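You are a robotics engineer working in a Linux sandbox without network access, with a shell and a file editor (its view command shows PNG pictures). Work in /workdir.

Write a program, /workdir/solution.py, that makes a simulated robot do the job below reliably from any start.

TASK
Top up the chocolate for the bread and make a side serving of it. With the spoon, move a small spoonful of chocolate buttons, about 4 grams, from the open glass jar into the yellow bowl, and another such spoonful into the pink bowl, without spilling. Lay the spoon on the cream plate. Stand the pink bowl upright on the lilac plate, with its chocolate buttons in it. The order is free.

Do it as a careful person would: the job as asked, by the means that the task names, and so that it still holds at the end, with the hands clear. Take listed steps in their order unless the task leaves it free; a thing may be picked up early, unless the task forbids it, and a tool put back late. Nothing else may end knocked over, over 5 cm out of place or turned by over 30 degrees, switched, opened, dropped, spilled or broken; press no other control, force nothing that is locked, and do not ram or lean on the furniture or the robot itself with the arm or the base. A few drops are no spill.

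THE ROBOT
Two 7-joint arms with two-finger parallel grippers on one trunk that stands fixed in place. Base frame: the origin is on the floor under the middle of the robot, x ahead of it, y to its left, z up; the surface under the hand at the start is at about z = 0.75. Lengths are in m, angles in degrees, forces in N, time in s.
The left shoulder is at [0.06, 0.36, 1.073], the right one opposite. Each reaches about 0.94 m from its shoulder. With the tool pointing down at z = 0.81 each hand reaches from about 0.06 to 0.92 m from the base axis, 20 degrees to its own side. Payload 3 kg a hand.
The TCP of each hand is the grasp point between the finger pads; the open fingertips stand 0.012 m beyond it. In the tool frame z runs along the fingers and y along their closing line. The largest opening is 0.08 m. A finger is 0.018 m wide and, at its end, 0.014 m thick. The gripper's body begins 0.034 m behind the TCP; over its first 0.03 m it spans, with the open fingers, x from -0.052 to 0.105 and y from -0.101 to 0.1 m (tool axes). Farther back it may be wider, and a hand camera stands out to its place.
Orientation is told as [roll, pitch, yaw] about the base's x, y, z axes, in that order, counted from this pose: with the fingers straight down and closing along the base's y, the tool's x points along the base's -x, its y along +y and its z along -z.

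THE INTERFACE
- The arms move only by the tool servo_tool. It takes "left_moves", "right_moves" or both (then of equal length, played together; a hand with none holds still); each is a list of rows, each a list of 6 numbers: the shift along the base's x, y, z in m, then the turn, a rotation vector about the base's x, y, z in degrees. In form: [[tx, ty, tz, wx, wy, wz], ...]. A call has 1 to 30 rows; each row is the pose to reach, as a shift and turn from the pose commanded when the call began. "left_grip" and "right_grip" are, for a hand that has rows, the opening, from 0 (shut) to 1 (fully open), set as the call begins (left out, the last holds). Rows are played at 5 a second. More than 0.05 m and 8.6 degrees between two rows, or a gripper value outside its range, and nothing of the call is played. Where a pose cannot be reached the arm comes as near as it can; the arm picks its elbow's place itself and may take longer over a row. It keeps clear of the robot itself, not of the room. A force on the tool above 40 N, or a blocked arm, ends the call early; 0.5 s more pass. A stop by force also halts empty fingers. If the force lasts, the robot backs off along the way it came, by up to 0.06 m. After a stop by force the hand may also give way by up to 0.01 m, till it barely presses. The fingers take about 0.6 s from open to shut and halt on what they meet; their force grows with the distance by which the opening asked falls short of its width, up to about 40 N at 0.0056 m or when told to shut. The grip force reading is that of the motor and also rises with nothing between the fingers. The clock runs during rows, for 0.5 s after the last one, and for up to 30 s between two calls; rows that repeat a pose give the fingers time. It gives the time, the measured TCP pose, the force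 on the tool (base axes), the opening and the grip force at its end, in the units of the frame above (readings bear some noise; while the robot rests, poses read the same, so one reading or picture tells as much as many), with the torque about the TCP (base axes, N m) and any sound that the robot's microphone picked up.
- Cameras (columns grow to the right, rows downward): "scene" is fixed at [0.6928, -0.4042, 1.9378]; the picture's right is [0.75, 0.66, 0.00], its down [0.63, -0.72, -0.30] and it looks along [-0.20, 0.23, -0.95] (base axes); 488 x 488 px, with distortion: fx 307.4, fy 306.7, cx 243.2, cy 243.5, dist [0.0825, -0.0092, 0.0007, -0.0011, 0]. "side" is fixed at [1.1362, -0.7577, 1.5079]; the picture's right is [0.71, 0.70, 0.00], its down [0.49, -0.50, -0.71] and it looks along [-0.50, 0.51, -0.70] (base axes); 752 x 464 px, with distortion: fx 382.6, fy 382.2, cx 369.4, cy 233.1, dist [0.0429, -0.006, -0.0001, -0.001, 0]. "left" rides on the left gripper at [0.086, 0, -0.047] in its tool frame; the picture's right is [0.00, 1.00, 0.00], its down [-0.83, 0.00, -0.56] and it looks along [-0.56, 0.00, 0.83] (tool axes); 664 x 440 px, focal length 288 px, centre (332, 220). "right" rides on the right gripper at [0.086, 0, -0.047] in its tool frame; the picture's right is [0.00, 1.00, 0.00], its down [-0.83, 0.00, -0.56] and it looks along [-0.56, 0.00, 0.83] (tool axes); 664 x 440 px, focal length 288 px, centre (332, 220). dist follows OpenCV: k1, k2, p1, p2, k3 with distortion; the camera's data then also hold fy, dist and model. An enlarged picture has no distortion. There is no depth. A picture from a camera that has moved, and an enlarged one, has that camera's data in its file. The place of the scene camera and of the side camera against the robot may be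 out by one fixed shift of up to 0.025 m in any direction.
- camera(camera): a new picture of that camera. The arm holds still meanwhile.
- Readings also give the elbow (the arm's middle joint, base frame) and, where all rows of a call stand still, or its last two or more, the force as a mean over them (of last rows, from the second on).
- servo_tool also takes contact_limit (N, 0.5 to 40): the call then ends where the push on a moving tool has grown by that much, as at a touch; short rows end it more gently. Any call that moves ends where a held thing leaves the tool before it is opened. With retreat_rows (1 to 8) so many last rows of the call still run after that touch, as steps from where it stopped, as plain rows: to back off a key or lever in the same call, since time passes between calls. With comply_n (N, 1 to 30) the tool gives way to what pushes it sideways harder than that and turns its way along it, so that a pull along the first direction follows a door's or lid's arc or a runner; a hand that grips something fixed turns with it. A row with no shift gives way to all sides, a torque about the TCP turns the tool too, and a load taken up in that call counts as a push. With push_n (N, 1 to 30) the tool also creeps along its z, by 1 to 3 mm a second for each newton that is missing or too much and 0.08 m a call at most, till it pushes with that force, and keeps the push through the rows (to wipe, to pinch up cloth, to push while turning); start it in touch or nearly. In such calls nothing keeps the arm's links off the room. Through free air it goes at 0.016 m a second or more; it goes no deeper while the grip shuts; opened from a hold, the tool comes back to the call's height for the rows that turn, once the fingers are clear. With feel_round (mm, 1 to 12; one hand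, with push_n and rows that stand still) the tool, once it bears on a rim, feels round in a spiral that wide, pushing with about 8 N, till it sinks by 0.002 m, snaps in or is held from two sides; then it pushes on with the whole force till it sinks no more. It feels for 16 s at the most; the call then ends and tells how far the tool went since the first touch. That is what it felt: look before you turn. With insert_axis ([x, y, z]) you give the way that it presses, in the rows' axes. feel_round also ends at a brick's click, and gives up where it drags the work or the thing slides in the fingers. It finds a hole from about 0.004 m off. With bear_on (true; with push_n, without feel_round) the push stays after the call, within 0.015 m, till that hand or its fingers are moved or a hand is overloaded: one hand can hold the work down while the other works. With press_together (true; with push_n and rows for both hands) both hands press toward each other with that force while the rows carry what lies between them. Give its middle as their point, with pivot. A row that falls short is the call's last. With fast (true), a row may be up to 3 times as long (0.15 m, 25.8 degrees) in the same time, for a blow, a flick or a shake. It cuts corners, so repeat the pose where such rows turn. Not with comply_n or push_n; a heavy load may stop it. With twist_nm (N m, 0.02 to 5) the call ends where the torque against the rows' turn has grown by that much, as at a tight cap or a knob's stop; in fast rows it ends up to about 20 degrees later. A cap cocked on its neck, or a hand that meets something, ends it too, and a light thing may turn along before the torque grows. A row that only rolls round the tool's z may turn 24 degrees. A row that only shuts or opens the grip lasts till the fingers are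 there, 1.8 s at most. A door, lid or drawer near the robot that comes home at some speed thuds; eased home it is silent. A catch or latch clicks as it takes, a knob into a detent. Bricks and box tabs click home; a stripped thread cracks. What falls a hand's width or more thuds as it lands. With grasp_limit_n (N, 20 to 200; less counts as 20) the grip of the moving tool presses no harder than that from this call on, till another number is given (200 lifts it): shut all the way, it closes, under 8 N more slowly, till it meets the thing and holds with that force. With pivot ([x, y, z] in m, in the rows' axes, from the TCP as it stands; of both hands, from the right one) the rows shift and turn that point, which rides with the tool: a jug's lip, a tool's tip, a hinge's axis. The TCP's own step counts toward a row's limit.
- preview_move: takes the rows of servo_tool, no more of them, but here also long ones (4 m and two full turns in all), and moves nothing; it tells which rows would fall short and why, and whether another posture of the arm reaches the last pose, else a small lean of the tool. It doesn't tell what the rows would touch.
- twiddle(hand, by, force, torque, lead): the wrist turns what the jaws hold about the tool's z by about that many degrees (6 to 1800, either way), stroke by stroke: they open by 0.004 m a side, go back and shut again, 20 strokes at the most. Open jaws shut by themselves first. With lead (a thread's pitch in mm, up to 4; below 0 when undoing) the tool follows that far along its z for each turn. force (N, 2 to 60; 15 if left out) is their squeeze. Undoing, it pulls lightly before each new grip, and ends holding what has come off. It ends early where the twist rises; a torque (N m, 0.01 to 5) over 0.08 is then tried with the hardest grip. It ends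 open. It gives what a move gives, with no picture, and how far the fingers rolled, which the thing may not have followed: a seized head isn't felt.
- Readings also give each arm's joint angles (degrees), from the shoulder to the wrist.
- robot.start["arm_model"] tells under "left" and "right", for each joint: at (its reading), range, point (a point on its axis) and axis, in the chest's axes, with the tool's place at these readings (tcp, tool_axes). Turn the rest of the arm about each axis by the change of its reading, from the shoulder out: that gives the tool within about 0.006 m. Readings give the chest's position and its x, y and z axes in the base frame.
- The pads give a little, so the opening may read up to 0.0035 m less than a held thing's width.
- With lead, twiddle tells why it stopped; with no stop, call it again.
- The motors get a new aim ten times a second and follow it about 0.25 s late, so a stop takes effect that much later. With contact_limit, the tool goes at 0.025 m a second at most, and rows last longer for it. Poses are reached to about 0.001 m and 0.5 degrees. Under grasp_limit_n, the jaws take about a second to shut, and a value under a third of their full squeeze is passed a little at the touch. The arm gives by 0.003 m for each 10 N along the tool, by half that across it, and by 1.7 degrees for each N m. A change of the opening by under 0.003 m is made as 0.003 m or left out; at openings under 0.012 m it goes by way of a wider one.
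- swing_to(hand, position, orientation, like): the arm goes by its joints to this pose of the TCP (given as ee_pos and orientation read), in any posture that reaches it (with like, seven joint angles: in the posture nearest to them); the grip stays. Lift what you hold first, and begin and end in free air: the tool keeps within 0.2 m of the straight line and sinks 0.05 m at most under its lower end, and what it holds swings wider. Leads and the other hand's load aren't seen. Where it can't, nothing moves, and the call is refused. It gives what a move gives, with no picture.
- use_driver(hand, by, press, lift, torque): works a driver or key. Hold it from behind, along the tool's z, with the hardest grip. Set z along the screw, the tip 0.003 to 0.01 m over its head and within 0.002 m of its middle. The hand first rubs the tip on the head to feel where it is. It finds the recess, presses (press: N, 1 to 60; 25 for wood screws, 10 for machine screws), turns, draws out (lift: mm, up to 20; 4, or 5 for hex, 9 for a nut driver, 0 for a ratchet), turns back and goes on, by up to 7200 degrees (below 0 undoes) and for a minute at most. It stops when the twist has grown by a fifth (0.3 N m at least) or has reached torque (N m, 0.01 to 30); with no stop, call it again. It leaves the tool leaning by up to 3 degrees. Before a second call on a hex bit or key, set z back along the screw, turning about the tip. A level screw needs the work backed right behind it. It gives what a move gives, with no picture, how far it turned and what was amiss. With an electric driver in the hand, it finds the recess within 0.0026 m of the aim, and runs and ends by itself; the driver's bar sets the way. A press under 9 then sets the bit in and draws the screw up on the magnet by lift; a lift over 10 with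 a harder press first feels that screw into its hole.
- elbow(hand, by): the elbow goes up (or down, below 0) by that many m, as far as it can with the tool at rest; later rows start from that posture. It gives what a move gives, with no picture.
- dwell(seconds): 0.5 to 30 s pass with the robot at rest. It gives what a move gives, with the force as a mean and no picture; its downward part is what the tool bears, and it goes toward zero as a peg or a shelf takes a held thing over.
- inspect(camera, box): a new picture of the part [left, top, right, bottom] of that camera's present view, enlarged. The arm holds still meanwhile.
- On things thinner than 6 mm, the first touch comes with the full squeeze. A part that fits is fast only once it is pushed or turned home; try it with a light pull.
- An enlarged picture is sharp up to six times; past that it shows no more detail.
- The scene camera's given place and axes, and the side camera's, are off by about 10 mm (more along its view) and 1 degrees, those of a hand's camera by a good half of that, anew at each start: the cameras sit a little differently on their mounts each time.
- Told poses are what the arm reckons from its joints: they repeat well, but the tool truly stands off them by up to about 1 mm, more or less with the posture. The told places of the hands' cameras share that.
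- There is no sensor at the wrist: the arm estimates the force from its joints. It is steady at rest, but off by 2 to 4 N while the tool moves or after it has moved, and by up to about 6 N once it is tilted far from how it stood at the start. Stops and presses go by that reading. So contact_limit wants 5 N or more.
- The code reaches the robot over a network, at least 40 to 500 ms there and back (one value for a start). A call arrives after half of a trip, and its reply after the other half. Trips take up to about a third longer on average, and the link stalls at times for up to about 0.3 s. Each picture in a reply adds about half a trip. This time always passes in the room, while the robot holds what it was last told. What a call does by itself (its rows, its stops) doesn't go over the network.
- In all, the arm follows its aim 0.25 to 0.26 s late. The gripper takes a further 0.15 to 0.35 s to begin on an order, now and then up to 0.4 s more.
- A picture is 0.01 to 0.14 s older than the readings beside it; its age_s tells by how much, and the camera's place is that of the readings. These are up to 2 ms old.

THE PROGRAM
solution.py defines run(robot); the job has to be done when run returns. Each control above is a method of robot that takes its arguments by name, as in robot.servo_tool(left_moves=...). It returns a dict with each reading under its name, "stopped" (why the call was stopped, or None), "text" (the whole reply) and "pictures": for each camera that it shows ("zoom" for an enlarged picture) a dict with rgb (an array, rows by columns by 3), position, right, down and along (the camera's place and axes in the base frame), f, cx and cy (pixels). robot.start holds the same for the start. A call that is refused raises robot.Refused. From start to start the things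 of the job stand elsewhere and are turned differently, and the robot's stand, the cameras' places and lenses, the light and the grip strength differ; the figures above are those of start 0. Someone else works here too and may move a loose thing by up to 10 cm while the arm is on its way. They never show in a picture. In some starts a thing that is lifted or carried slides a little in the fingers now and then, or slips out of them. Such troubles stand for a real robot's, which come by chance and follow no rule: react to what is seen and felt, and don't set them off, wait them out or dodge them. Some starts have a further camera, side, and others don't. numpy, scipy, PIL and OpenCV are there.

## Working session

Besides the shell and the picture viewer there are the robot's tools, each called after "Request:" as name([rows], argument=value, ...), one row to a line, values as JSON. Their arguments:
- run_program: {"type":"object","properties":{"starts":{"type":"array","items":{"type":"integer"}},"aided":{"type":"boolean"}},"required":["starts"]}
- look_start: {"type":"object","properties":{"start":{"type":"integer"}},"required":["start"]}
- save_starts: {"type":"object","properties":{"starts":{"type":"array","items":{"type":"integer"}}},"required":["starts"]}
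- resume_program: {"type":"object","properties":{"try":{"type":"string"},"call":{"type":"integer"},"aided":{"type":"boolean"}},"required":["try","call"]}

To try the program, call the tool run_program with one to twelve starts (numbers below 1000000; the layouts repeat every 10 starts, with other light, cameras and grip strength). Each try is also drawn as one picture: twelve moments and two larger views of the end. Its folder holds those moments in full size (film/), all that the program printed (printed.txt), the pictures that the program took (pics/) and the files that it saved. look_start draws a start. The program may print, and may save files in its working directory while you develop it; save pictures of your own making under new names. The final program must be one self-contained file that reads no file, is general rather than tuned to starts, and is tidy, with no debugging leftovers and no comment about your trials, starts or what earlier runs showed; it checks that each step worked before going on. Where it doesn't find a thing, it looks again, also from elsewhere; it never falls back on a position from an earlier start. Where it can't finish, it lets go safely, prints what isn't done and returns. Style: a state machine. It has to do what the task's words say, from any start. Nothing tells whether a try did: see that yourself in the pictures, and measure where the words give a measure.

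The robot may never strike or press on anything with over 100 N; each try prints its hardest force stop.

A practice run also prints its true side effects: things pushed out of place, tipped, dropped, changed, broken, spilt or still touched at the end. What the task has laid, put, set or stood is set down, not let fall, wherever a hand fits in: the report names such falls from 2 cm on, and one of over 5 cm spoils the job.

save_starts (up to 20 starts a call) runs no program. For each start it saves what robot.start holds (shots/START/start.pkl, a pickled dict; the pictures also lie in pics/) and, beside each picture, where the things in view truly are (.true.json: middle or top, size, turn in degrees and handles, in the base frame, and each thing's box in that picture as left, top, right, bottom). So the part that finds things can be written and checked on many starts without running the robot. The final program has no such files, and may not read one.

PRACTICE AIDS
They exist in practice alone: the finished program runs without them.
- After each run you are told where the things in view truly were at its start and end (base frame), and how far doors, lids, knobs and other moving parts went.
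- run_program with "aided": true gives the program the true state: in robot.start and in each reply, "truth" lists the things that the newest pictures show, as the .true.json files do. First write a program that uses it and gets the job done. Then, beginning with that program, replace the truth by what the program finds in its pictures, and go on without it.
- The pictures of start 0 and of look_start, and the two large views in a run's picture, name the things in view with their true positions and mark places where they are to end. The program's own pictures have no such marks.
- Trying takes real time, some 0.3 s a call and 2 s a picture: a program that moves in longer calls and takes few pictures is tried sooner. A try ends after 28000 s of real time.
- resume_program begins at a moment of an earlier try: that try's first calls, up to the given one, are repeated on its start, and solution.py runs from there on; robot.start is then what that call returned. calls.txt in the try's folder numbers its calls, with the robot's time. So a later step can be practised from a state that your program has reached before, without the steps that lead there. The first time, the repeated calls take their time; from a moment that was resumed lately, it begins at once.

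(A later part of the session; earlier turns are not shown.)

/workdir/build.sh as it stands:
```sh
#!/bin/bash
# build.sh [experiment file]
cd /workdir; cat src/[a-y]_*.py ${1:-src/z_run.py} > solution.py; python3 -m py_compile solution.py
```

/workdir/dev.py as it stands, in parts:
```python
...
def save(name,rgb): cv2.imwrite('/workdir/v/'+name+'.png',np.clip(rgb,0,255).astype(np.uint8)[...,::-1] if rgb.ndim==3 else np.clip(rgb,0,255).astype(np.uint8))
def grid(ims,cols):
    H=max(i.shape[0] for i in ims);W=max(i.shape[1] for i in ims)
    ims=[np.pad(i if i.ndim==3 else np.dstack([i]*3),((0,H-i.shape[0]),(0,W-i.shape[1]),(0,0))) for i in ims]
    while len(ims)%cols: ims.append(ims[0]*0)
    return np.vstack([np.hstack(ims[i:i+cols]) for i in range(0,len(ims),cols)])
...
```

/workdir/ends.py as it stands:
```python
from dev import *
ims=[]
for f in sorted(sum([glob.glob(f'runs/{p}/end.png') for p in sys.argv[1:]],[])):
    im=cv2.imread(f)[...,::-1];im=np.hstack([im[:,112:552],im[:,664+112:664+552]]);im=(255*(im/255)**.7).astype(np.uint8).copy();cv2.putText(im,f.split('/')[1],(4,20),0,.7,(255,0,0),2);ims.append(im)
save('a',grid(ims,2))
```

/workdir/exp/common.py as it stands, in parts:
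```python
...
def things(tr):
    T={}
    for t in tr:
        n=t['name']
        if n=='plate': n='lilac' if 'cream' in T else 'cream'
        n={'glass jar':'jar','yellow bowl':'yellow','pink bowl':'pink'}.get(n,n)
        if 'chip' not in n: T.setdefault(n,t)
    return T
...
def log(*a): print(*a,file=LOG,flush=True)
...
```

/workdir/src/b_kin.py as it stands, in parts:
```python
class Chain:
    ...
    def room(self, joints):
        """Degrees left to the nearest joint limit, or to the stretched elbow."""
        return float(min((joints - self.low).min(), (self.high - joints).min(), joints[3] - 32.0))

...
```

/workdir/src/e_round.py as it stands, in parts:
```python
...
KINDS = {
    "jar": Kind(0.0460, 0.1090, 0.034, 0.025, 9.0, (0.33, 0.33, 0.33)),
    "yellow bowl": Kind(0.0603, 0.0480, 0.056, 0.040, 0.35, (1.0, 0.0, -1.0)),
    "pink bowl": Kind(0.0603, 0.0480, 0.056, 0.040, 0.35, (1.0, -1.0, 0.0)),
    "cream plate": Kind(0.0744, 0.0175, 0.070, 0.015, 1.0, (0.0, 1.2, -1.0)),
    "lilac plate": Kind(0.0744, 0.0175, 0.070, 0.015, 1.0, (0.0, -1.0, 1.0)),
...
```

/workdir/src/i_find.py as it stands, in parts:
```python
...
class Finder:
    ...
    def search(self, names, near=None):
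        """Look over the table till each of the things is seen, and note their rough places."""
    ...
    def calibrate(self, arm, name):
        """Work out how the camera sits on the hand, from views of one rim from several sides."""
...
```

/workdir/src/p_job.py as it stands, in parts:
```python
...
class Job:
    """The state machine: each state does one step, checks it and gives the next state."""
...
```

Request:
run_program(starts=[112,114,116,117,120,121,122,123,125,128,129,135], aided=true)

```text
start 112: the program ran to its end; ended at 731 s after 367 calls; force stops 0; side effects: none; picture: runs/023_start112/film.png
truly, at the start (base frame, m): spoon middle [0.381, 0.19, 0.759], turned -61.0 degrees; glass jar middle [0.535, 0.208, 0.804], turned 140.0 degrees; yellow bowl middle [0.556, -0.063, 0.775], turned -90.0 degrees; pink bowl middle [0.395, -0.054, 0.775], turned -11.0 degrees; plate middle [0.453, -0.443, 0.759], turned -93.0 degrees; plate middle [0.752, -0.362, 0.759], turned -119.0 degrees; chocolate chip middle [0.676, -0.152, 0.765], turned -29.0 degrees; chocolate chip middle [0.705, -0.154, 0.777], turned 10.0 degrees; chocolate chip middle [0.528, -0.084, 0.773], turned -26.0 degrees; chocolate chip middle [0.548, -0.095, 0.76], turned -21.0 degrees; chocolate chip middle [0.724, -0.161, 0.779], turned -80.0 degrees; chocolate chip middle [0.716, -0.154, 0.777], turned 96.0 degrees; chocolate chip middle [0.535, -0.089, 0.759], turned -169.0 degrees; chocolate chip middle [0.546, -0.086, 0.762], turned 156.0 degrees; chocolate chip middle [0.735, -0.172, 0.777], turned -63.0 degrees; chocolate chip middle [0.534, -0.077, 0.769], turned 67.0 degrees
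truly, at the end (base frame, m): spoon middle [0.429, -0.437, 0.772], turned -15.0 degrees; glass jar middle [0.535, 0.204, 0.804], turned 141.0 degrees; yellow bowl middle [0.556, -0.063, 0.775], turned -90.0 degrees; pink bowl middle [0.752, -0.364, 0.785], turned -11.0 degrees; plate middle [0.453, -0.443, 0.759], turned -93.0 degrees; plate middle [0.752, -0.362, 0.759], turned -119.0 degrees
Done: the yellow bowl got about 4.2 g
Done: the pink bowl got about 4.2 g
Done: laying the spoon on the cream plate
Done: standing the pink bowl on the lilac plate

start 114: the program ran to its end; ended at 616 s after 313 calls; force stops 0; side effects: none; picture: runs/023_start114/film.png
truly, at the start (base frame, m): spoon middle [0.422, 0.238, 0.759], turned 89.0 degrees; glass jar middle [0.667, 0.27, 0.804], turned 103.0 degrees; yellow bowl middle [0.636, -0.08, 0.775], turned -84.0 degrees; pink bowl middle [0.38, -0.028, 0.775], turned 36.0 degrees; plate middle [0.504, -0.297, 0.759], turned -120.0 degrees; plate middle [0.783, -0.358, 0.759], turned 128.0 degrees; chocolate chip middle [0.79, 0.073, 0.777], turned -166.0 degrees; chocolate chip middle [0.806, 0.078, 0.777], turned 117.0 degrees; chocolate chip middle [0.801, 0.071, 0.779], turned -147.0 degrees; chocolate chip middle [0.775, 0.058, 0.766], turned 155.0 degrees; chocolate chip middle [0.823, 0.111, 0.765], turned 127.0 degrees; chocolate chip middle [0.822, 0.086, 0.777], turned 97.0 degrees; chocolate chip middle [0.813, 0.068, 0.777], turned 141.0 degrees; chocolate chip middle [0.792, 0.047, 0.777], turned 85.0 degrees; chocolate chip middle [0.775, 0.047, 0.766], turned -94.0 degrees; chocolate chip middle [0.803, 0.057, 0.777], turned 18.0 degrees
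truly, at the end (base frame, m): spoon middle [0.482, -0.29, 0.772], turned -15.0 degrees; glass jar middle [0.667, 0.27, 0.804], turned 103.0 degrees; yellow bowl middle [0.636, -0.08, 0.775], turned -84.0 degrees; pink bowl middle [0.782, -0.357, 0.785], turned -24.0 degrees; plate middle [0.504, -0.297, 0.759], turned -120.0 degrees; plate middle [0.783, -0.358, 0.759], turned 128.0 degrees
Done: the yellow bowl got about 3.5 g
Done: the pink bowl got about 4.2 g
Done: laying the spoon on the cream plate
Done: standing the pink bowl on the lilac plate

start 116: the program ran to its end; ended at 566 s after 260 calls; force stops 0; side effects: none; picture: runs/023_start116/film.png
truly, at the start (base frame, m): spoon middle [0.433, 0.225, 0.759], turned -28.0 degrees; glass jar middle [0.557, 0.454, 0.804], turned 107.0 degrees; yellow bowl middle [0.617, 0.018, 0.775], turned 88.0 degrees; pink bowl middle [0.442, 0.033, 0.775], turned 55.0 degrees; plate middle [0.471, -0.264, 0.759], turned 39.0 degrees; plate middle [0.75, -0.299, 0.759], turned 18.0 degrees; chocolate chip middle [0.62, -0.013, 0.76], turned 145.0 degrees; chocolate chip middle [0.726, -0.053, 0.765], turned -29.0 degrees; chocolate chip middle [0.755, -0.055, 0.777], turned 10.0 degrees; chocolate chip middle [0.607, 0.002, 0.759], turned 88.0 degrees; chocolate chip middle [0.633, 0.002, 0.76], turned 154.0 degrees; chocolate chip middle [0.774, -0.061, 0.779], turned -80.0 degrees; chocolate chip middle [0.766, -0.054, 0.777], turned 96.0 degrees; chocolate chip middle [0.644, 0.006, 0.76], turned 128.0 degrees; chocolate chip middle [0.599, 0.018, 0.759], turned 29.0 degrees; chocolate chip middle [0.621, 0.016, 0.759], turned 0.0 degrees
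truly, at the end (base frame, m): spoon middle [0.446, -0.258, 0.772], turned -15.0 degrees; glass jar middle [0.558, 0.451, 0.804], turned 108.0 degrees; yellow bowl middle [0.617, 0.018, 0.775], turned 88.0 degrees; pink bowl middle [0.749, -0.3, 0.785], turned 56.0 degrees; plate middle [0.471, -0.264, 0.759], turned 39.0 degrees; plate middle [0.75, -0.299, 0.759], turned 18.0 degrees
truly, parts that move: kitchen scale tare button slides from 0 (shut) to 2 (open) mm: -0 at the start, -0 to -0 on the way, -0 at the end
Done: the yellow bowl got about 4.2 g
Done: the pink bowl got about 4.2 g
Done: laying the spoon on the cream plate
Done: standing the pink bowl on the lilac plate

start 117: the program ran to its end; ended at 618 s after 300 calls; force stops 0; side effects: none; picture: runs/023_start117/film.png
truly, at the start (base frame, m): spoon middle [0.416, 0.23, 0.759], turned 18.0 degrees; glass jar middle [0.678, 0.238, 0.804], turned 34.0 degrees; yellow bowl middle [0.632, -0.018, 0.775], turned -44.0 degrees; pink bowl middle [0.388, -0.086, 0.775], turned 39.0 degrees; plate middle [0.452, -0.317, 0.759], turned 123.0 degrees; plate middle [0.935, -0.288, 0.759], turned -3.0 degrees; chocolate chip middle [0.607, 0.001, 0.76], turned 13.0 degrees; chocolate chip middle [0.627, 0.0, 0.759], turned -44.0 degrees; chocolate chip middle [0.644, -0.005, 0.759], turned -103.0 degrees; chocolate chip middle [0.628, -0.053, 0.773], turned 21.0 degrees; chocolate chip middle [0.61, -0.019, 0.76], turned 21.0 degrees; chocolate chip middle [0.614, -0.052, 0.767], turned -81.0 degrees; chocolate chip middle [0.628, -0.02, 0.759], turned -132.0 degrees; chocolate chip middle [0.641, -0.018, 0.759], turned -47.0 degrees; chocolate chip middle [0.605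, -0.03, 0.76], turned -4.0 degrees; chocolate chip middle [0.79, 0.073, 0.777], turned -166.0 degrees
truly, at the end (base frame, m): spoon middle [0.428, -0.31, 0.772], turned -15.0 degrees; glass jar middle [0.678, 0.232, 0.804], turned 33.0 degrees; yellow bowl middle [0.632, -0.018, 0.775], turned -44.0 degrees; pink bowl middle [0.936, -0.288, 0.785], turned 159.0 degrees; plate middle [0.452, -0.317, 0.759], turned 123.0 degrees; plate middle [0.935, -0.288, 0.759], turned -3.0 degrees
Done: the yellow bowl got about 4.2 g
Done: the pink bowl got about 3.5 g
Done: laying the spoon on the cream plate
Done: standing the pink bowl on the lilac plate

start 120: the program ran to its end; ended at 667 s after 313 calls; force stops 0; side effects: none; picture: runs/023_start120/film.png
truly, at the start (base frame, m): spoon middle [0.529, 0.21, 0.759], turned 92.0 degrees; glass jar middle [0.648, 0.356, 0.804], turned 43.0 degrees; yellow bowl middle [0.664, -0.089, 0.775], turned 168.0 degrees; pink bowl middle [0.392, -0.055, 0.775], turned 50.0 degrees; plate middle [0.453, -0.373, 0.759], turned 118.0 degrees; plate middle [0.891, -0.424, 0.759], turned -126.0 degrees; chocolate chip middle [0.661, -0.107, 0.759], turned 109.0 degrees; chocolate chip middle [0.657, -0.094, 0.759], turned 165.0 degrees; chocolate chip middle [0.643, -0.085, 0.759], turned 130.0 degrees; chocolate chip middle [0.635, -0.075, 0.76], turned -123.0 degrees; chocolate chip middle [0.644, -0.075, 0.762], turned 54.0 degrees; chocolate chip middle [0.678, -0.102, 0.759], turned 168.0 degrees; chocolate chip middle [0.656, -0.077, 0.759], turned -134.0 degrees; chocolate chip middle [0.666, -0.085, 0.759], turned 80.0 degrees; chocolate chip middle [0.649, -0.058, 0.773], turned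 -127.0 degrees; chocolate chip middle [0.656, -0.065, 0.769], turned -35.0 degrees
truly, at the end (base frame, m): spoon middle [0.43, -0.367, 0.772], turned -15.0 degrees; glass jar middle [0.648, 0.355, 0.804], turned 42.0 degrees; yellow bowl middle [0.664, -0.089, 0.775], turned 168.0 degrees; pink bowl middle [0.892, -0.424, 0.785], turned 170.0 degrees; plate middle [0.453, -0.373, 0.759], turned 118.0 degrees; plate middle [0.891, -0.424, 0.759], turned -126.0 degrees
Done: the yellow bowl got about 3.5 g
Done: the pink bowl got about 3.5 g
Done: laying the spoon on the cream plate
Done: standing the pink bowl on the lilac plate

start 121: the program ran to its end; ended at 710 s after 319 calls; force stops 0; side effects: none; picture: runs/023_start121/film.png
truly, at the start (base frame, m): spoon middle [0.406, 0.185, 0.759], turned -21.0 degrees; glass jar middle [0.64, 0.45, 0.804], turned 99.0 degrees; yellow bowl middle [0.606, 0.036, 0.775], turned -90.0 degrees; pink bowl middle [0.353, 0.005, 0.775], turned 24.0 degrees; plate middle [0.435, -0.343, 0.759], turned -14.0 degrees; plate middle [0.851, -0.228, 0.759], turned 88.0 degrees; chocolate chip middle [0.602, 0.067, 0.76], turned -33.0 degrees; chocolate chip middle [0.589, 0.052, 0.76], turned -25.0 degrees; chocolate chip middle [0.578, 0.047, 0.76], turned -50.0 degrees; chocolate chip middle [0.568, 0.025, 0.767], turned -122.0 degrees; chocolate chip middle [0.615, 0.053, 0.759], turned -90.0 degrees; chocolate chip middle [0.578, 0.016, 0.773], turned -26.0 degrees; chocolate chip middle [0.576, 0.028, 0.764], turned -18.0 degrees; chocolate chip middle [0.577, 0.036, 0.76], turned 175.0 degrees; chocolate chip middle [0.584, 0.023, 0.769], turned 67.0 degrees; chocolate chip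 middle [0.602, 0.038, 0.759], turned -179.0 degrees
truly, at the end (base frame, m): spoon middle [0.412, -0.336, 0.772], turned -15.0 degrees; glass jar middle [0.64, 0.447, 0.804], turned 99.0 degrees; yellow bowl middle [0.606, 0.036, 0.775], turned -90.0 degrees; pink bowl middle [0.851, -0.229, 0.785], turned -77.0 degrees; plate middle [0.435, -0.343, 0.759], turned -14.0 degrees; plate middle [0.851, -0.228, 0.759], turned 88.0 degrees
Done: the yellow bowl got about 3.5 g
Done: the pink bowl got about 4.2 g
Done: laying the spoon on the cream plate
Done: standing the pink bowl on the lilac plate

start 122: the program ran to its end; ended at 555 s after 272 calls; force stops 0; side effects: none; picture: runs/023_start122/film.png
truly, at the start (base frame, m): spoon middle [0.381, 0.19, 0.759], turned -61.0 degrees; glass jar middle [0.535, 0.208, 0.804], turned 140.0 degrees; yellow bowl middle [0.556, -0.064, 0.775], turned -90.0 degrees; pink bowl middle [0.395, -0.054, 0.775], turned -11.0 degrees; plate middle [0.453, -0.443, 0.759], turned -93.0 degrees; plate middle [0.752, -0.362, 0.759], turned -119.0 degrees; chocolate chip middle [0.552, -0.033, 0.76], turned -33.0 degrees; chocolate chip middle [0.539, -0.048, 0.76], turned -25.0 degrees; chocolate chip middle [0.528, -0.053, 0.76], turned -50.0 degrees; chocolate chip middle [0.565, -0.047, 0.759], turned -90.0 degrees; chocolate chip middle [0.69, 0.023, 0.777], turned -166.0 degrees; chocolate chip middle [0.518, -0.075, 0.767], turned -122.0 degrees; chocolate chip middle [0.534, -0.077, 0.769], turned 67.0 degrees; chocolate chip middle [0.526, -0.072, 0.764], turned -18.0 degrees; chocolate chip middle [0.528, -0.084, 0.773], turned -26.0 degrees; chocolate chip middle [0.527, -0.064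, 0.76], turned 175.0 degrees
truly, at the end (base frame, m): spoon middle [0.428, -0.436, 0.772], turned -15.0 degrees; glass jar middle [0.535, 0.204, 0.804], turned 141.0 degrees; yellow bowl middle [0.556, -0.064, 0.775], turned -90.0 degrees; pink bowl middle [0.752, -0.364, 0.785], turned -10.0 degrees; plate middle [0.453, -0.443, 0.759], turned -93.0 degrees; plate middle [0.752, -0.362, 0.759], turned -119.0 degrees
Done: the yellow bowl got about 4.2 g
Done: the pink bowl got about 4.2 g
Done: laying the spoon on the cream plate
Done: standing the pink bowl on the lilac plate

start 123: the program ran to its end; ended at 503 s after 242 calls; force stops 0; side effects: none; picture: runs/023_start123/film.png
truly, at the start (base frame, m): spoon middle [0.465, 0.255, 0.759], turned -113.0 degrees; glass jar middle [0.59, 0.331, 0.804], turned 104.0 degrees; yellow bowl middle [0.467, 0.053, 0.775], turned -36.0 degrees; pink bowl middle [0.345, -0.225, 0.775], turned 123.0 degrees; plate middle [0.555, -0.167, 0.759], turned 16.0 degrees; plate middle [0.739, -0.453, 0.759], turned -98.0 degrees; chocolate chip middle [0.477, 0.068, 0.759], turned -95.0 degrees; chocolate chip middle [0.459, 0.07, 0.759], turned -36.0 degrees; chocolate chip middle [0.44, 0.068, 0.76], turned 21.0 degrees; chocolate chip middle [0.468, 0.018, 0.773], turned 29.0 degrees; chocolate chip middle [0.475, 0.054, 0.759], turned -39.0 degrees; chocolate chip middle [0.465, 0.027, 0.769], turned 120.0 degrees; chocolate chip middle [0.463, 0.05, 0.759], turned -124.0 degrees; chocolate chip middle [0.484, 0.04, 0.759], turned -74.0 degrees; chocolate chip middle [0.47, 0.038, 0.759], turned 22.0 degrees; chocolate chip middle [0.48, 0.031, 0.762], turned -150.0 degrees
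truly, at the end (base frame, m): spoon middle [0.531, -0.161, 0.772], turned -15.0 degrees; glass jar middle [0.59, 0.33, 0.804], turned 104.0 degrees; yellow bowl middle [0.467, 0.053, 0.775], turned -36.0 degrees; pink bowl middle [0.738, -0.454, 0.785], turned 144.0 degrees; plate middle [0.555, -0.167, 0.759], turned 16.0 degrees; plate middle [0.739, -0.453, 0.759], turned -98.0 degrees
Done: the yellow bowl got about 4.2 g
Done: the pink bowl got about 4.2 g
Done: laying the spoon on the cream plate
Done: standing the pink bowl on the lilac plate

start 125: the program ran to its end; ended at 449 s after 231 calls; force stops 0; side effects: none; picture: runs/023_start125/film.png
truly, at the start (base frame, m): spoon middle [0.342, 0.181, 0.759], turned -79.0 degrees; glass jar middle [0.703, 0.314, 0.804], turned 52.0 degrees; yellow bowl middle [0.61, 0.012, 0.775], turned 59.0 degrees; pink bowl middle [0.388, -0.092, 0.775], turned -95.0 degrees; plate middle [0.458, -0.313, 0.759], turned 154.0 degrees; plate middle [0.767, -0.453, 0.759], turned 3.0 degrees; chocolate chip middle [0.74, 0.073, 0.777], turned -166.0 degrees; chocolate chip middle [0.756, 0.078, 0.777], turned 117.0 degrees; chocolate chip middle [0.751, 0.071, 0.779], turned -147.0 degrees; chocolate chip middle [0.772, 0.086, 0.777], turned 97.0 degrees; chocolate chip middle [0.763, 0.068, 0.777], turned 141.0 degrees; chocolate chip middle [0.753, 0.057, 0.777], turned 18.0 degrees; chocolate chip middle [0.773, 0.067, 0.779], turned 137.0 degrees; chocolate chip middle [0.742, 0.047, 0.777], turned 85.0 degrees; chocolate chip middle [0.773, 0.111, 0.765], turned 127.0 degrees; chocolate chip middle [0.769, 0.059, 0.777], turned -77.0 degrees
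truly, at the end (base frame, m): spoon middle [0.435, -0.307, 0.772], turned -15.0 degrees; glass jar middle [0.703, 0.314, 0.804], turned 52.0 degrees; yellow bowl middle [0.61, 0.012, 0.775], turned 59.0 degrees; pink bowl middle [0.767, -0.454, 0.785], turned -54.0 degrees; plate middle [0.458, -0.313, 0.759], turned 154.0 degrees; plate middle [0.767, -0.453, 0.759], turned 3.0 degrees
Done: the yellow bowl got about 4.2 g
Done: the pink bowl got about 4.2 g
Done: laying the spoon on the cream plate
Done: standing the pink bowl on the lilac plate

start 128: the program ran to its end; ended at 661 s after 297 calls; force stops 0; side effects: none; picture: runs/023_start128/film.png
truly, at the start (base frame, m): spoon middle [0.373, 0.258, 0.759], turned 49.0 degrees; glass jar middle [0.582, 0.299, 0.804], turned -87.0 degrees; yellow bowl middle [0.556, -0.013, 0.775], turned -90.0 degrees; pink bowl middle [0.293, -0.049, 0.775], turned -49.0 degrees; plate middle [0.4, -0.367, 0.759], turned 43.0 degrees; plate middle [0.81, -0.365, 0.759], turned -64.0 degrees; chocolate chip middle [0.552, 0.017, 0.76], turned -33.0 degrees; chocolate chip middle [0.69, 0.073, 0.777], turned -166.0 degrees; chocolate chip middle [0.701, 0.071, 0.779], turned -147.0 degrees; chocolate chip middle [0.706, 0.078, 0.777], turned 117.0 degrees; chocolate chip middle [0.539, 0.002, 0.76], turned -25.0 degrees; chocolate chip middle [0.675, 0.058, 0.766], turned 155.0 degrees; chocolate chip middle [0.565, 0.003, 0.759], turned -90.0 degrees; chocolate chip middle [0.528, -0.003, 0.76], turned -50.0 degrees; chocolate chip middle [0.692, 0.047, 0.777], turned 85.0 degrees; chocolate chip middle [0.722, 0.086, 0.777], turned 97.0 degrees
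truly, at the end (base frame, m): spoon middle [0.42, -0.354, 0.772], turned -150.0 degrees; glass jar middle [0.582, 0.299, 0.804], turned -87.0 degrees; yellow bowl middle [0.556, -0.013, 0.775], turned -90.0 degrees; pink bowl middle [0.811, -0.364, 0.785], turned -130.0 degrees; plate middle [0.4, -0.367, 0.759], turned 43.0 degrees; plate middle [0.81, -0.365, 0.759], turned -64.0 degrees
Done: the yellow bowl got about 3.5 g
Done: the pink bowl got about 3.5 g
Done: laying the spoon on the cream plate
Done: standing the pink bowl on the lilac plate

start 129: the program ran to its end; ended at 561 s after 284 calls; force stops 0; side effects: none; picture: runs/023_start129/film.png
truly, at the start (base frame, m): spoon middle [0.317, 0.321, 0.759], turned 104.0 degrees; glass jar middle [0.592, 0.412, 0.804], turned 34.0 degrees; yellow bowl middle [0.454, -0.023, 0.775], turned 88.0 degrees; pink bowl middle [0.409, 0.129, 0.775], turned 179.0 degrees; plate middle [0.34, -0.28, 0.759], turned 37.0 degrees; plate middle [0.634, -0.408, 0.759], turned -52.0 degrees; chocolate chip middle [0.492, -0.014, 0.767], turned 51.0 degrees; chocolate chip middle [0.457, -0.054, 0.76], turned 145.0 degrees; chocolate chip middle [0.482, -0.003, 0.773], turned 153.0 degrees; chocolate chip middle [0.481, -0.035, 0.76], turned 128.0 degrees; chocolate chip middle [0.476, -0.011, 0.769], turned -116.0 degrees; chocolate chip middle [0.47, -0.039, 0.76], turned 153.0 degrees; chocolate chip middle [0.483, -0.016, 0.764], turned 160.0 degrees; chocolate chip middle [0.483, -0.024, 0.76], turned -7.0 degrees; chocolate chip middle [0.676, -0.103, 0.765], turned -29.0 degrees; chocolate chip middle [0.485, -0.009, 0.76], turned -31.0 degrees
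truly, at the end (base frame, m): spoon middle [0.314, -0.273, 0.772], turned -15.0 degrees; glass jar middle [0.592, 0.408, 0.804], turned 34.0 degrees; yellow bowl middle [0.454, -0.023, 0.775], turned 88.0 degrees; pink bowl middle [0.633, -0.408, 0.785], turned 179.0 degrees; plate middle [0.34, -0.28, 0.759], turned 37.0 degrees; plate middle [0.634, -0.408, 0.759], turned -52.0 degrees
Done: the yellow bowl got about 4.2 g
Done: the pink bowl got about 3.5 g
Done: laying the spoon on the cream plate
Done: standing the pink bowl on the lilac plate

start 135: the program ran to its end; ended at 626 s after 361 calls; force stops 0; side effects: none; picture: runs/023_start135/film.png
truly, at the start (base frame, m): spoon middle [0.342, 0.181, 0.759], turned -79.0 degrees; glass jar middle [0.703, 0.314, 0.804], turned 52.0 degrees; yellow bowl middle [0.61, 0.012, 0.775], turned 59.0 degrees; pink bowl middle [0.388, -0.092, 0.775], turned -95.0 degrees; plate middle [0.458, -0.313, 0.759], turned 154.0 degrees; plate middle [0.767, -0.453, 0.759], turned 3.0 degrees; chocolate chip middle [0.74, 0.073, 0.777], turned -166.0 degrees; chocolate chip middle [0.756, 0.078, 0.777], turned 117.0 degrees; chocolate chip middle [0.751, 0.071, 0.779], turned -147.0 degrees; chocolate chip middle [0.772, 0.086, 0.777], turned 97.0 degrees; chocolate chip middle [0.763, 0.068, 0.777], turned 141.0 degrees; chocolate chip middle [0.753, 0.056, 0.777], turned 18.0 degrees; chocolate chip middle [0.742, 0.047, 0.777], turned 84.0 degrees; chocolate chip middle [0.773, 0.067, 0.779], turned 137.0 degrees; chocolate chip middle [0.725, 0.058, 0.766], turned 155.0 degrees; chocolate chip middle [0.773, 0.111, 0.765], turned 127.0 degrees
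truly, at the end (base frame, m): spoon middle [0.435, -0.306, 0.772], turned -15.0 degrees; glass jar middle [0.703, 0.314, 0.804], turned 52.0 degrees; yellow bowl middle [0.61, 0.012, 0.775], turned 59.0 degrees; pink bowl middle [0.769, -0.454, 0.785], turned -55.0 degrees; plate middle [0.458, -0.313, 0.759], turned 154.0 degrees; plate middle [0.767, -0.453, 0.759], turned 3.0 degrees
survey: the right camera can't be set up
Done: the yellow bowl got about 4.2 g
Done: the pink bowl got about 3.5 g
Done: laying the spoon on the cream plate
Done: standing the pink bowl on the lilac plate
```

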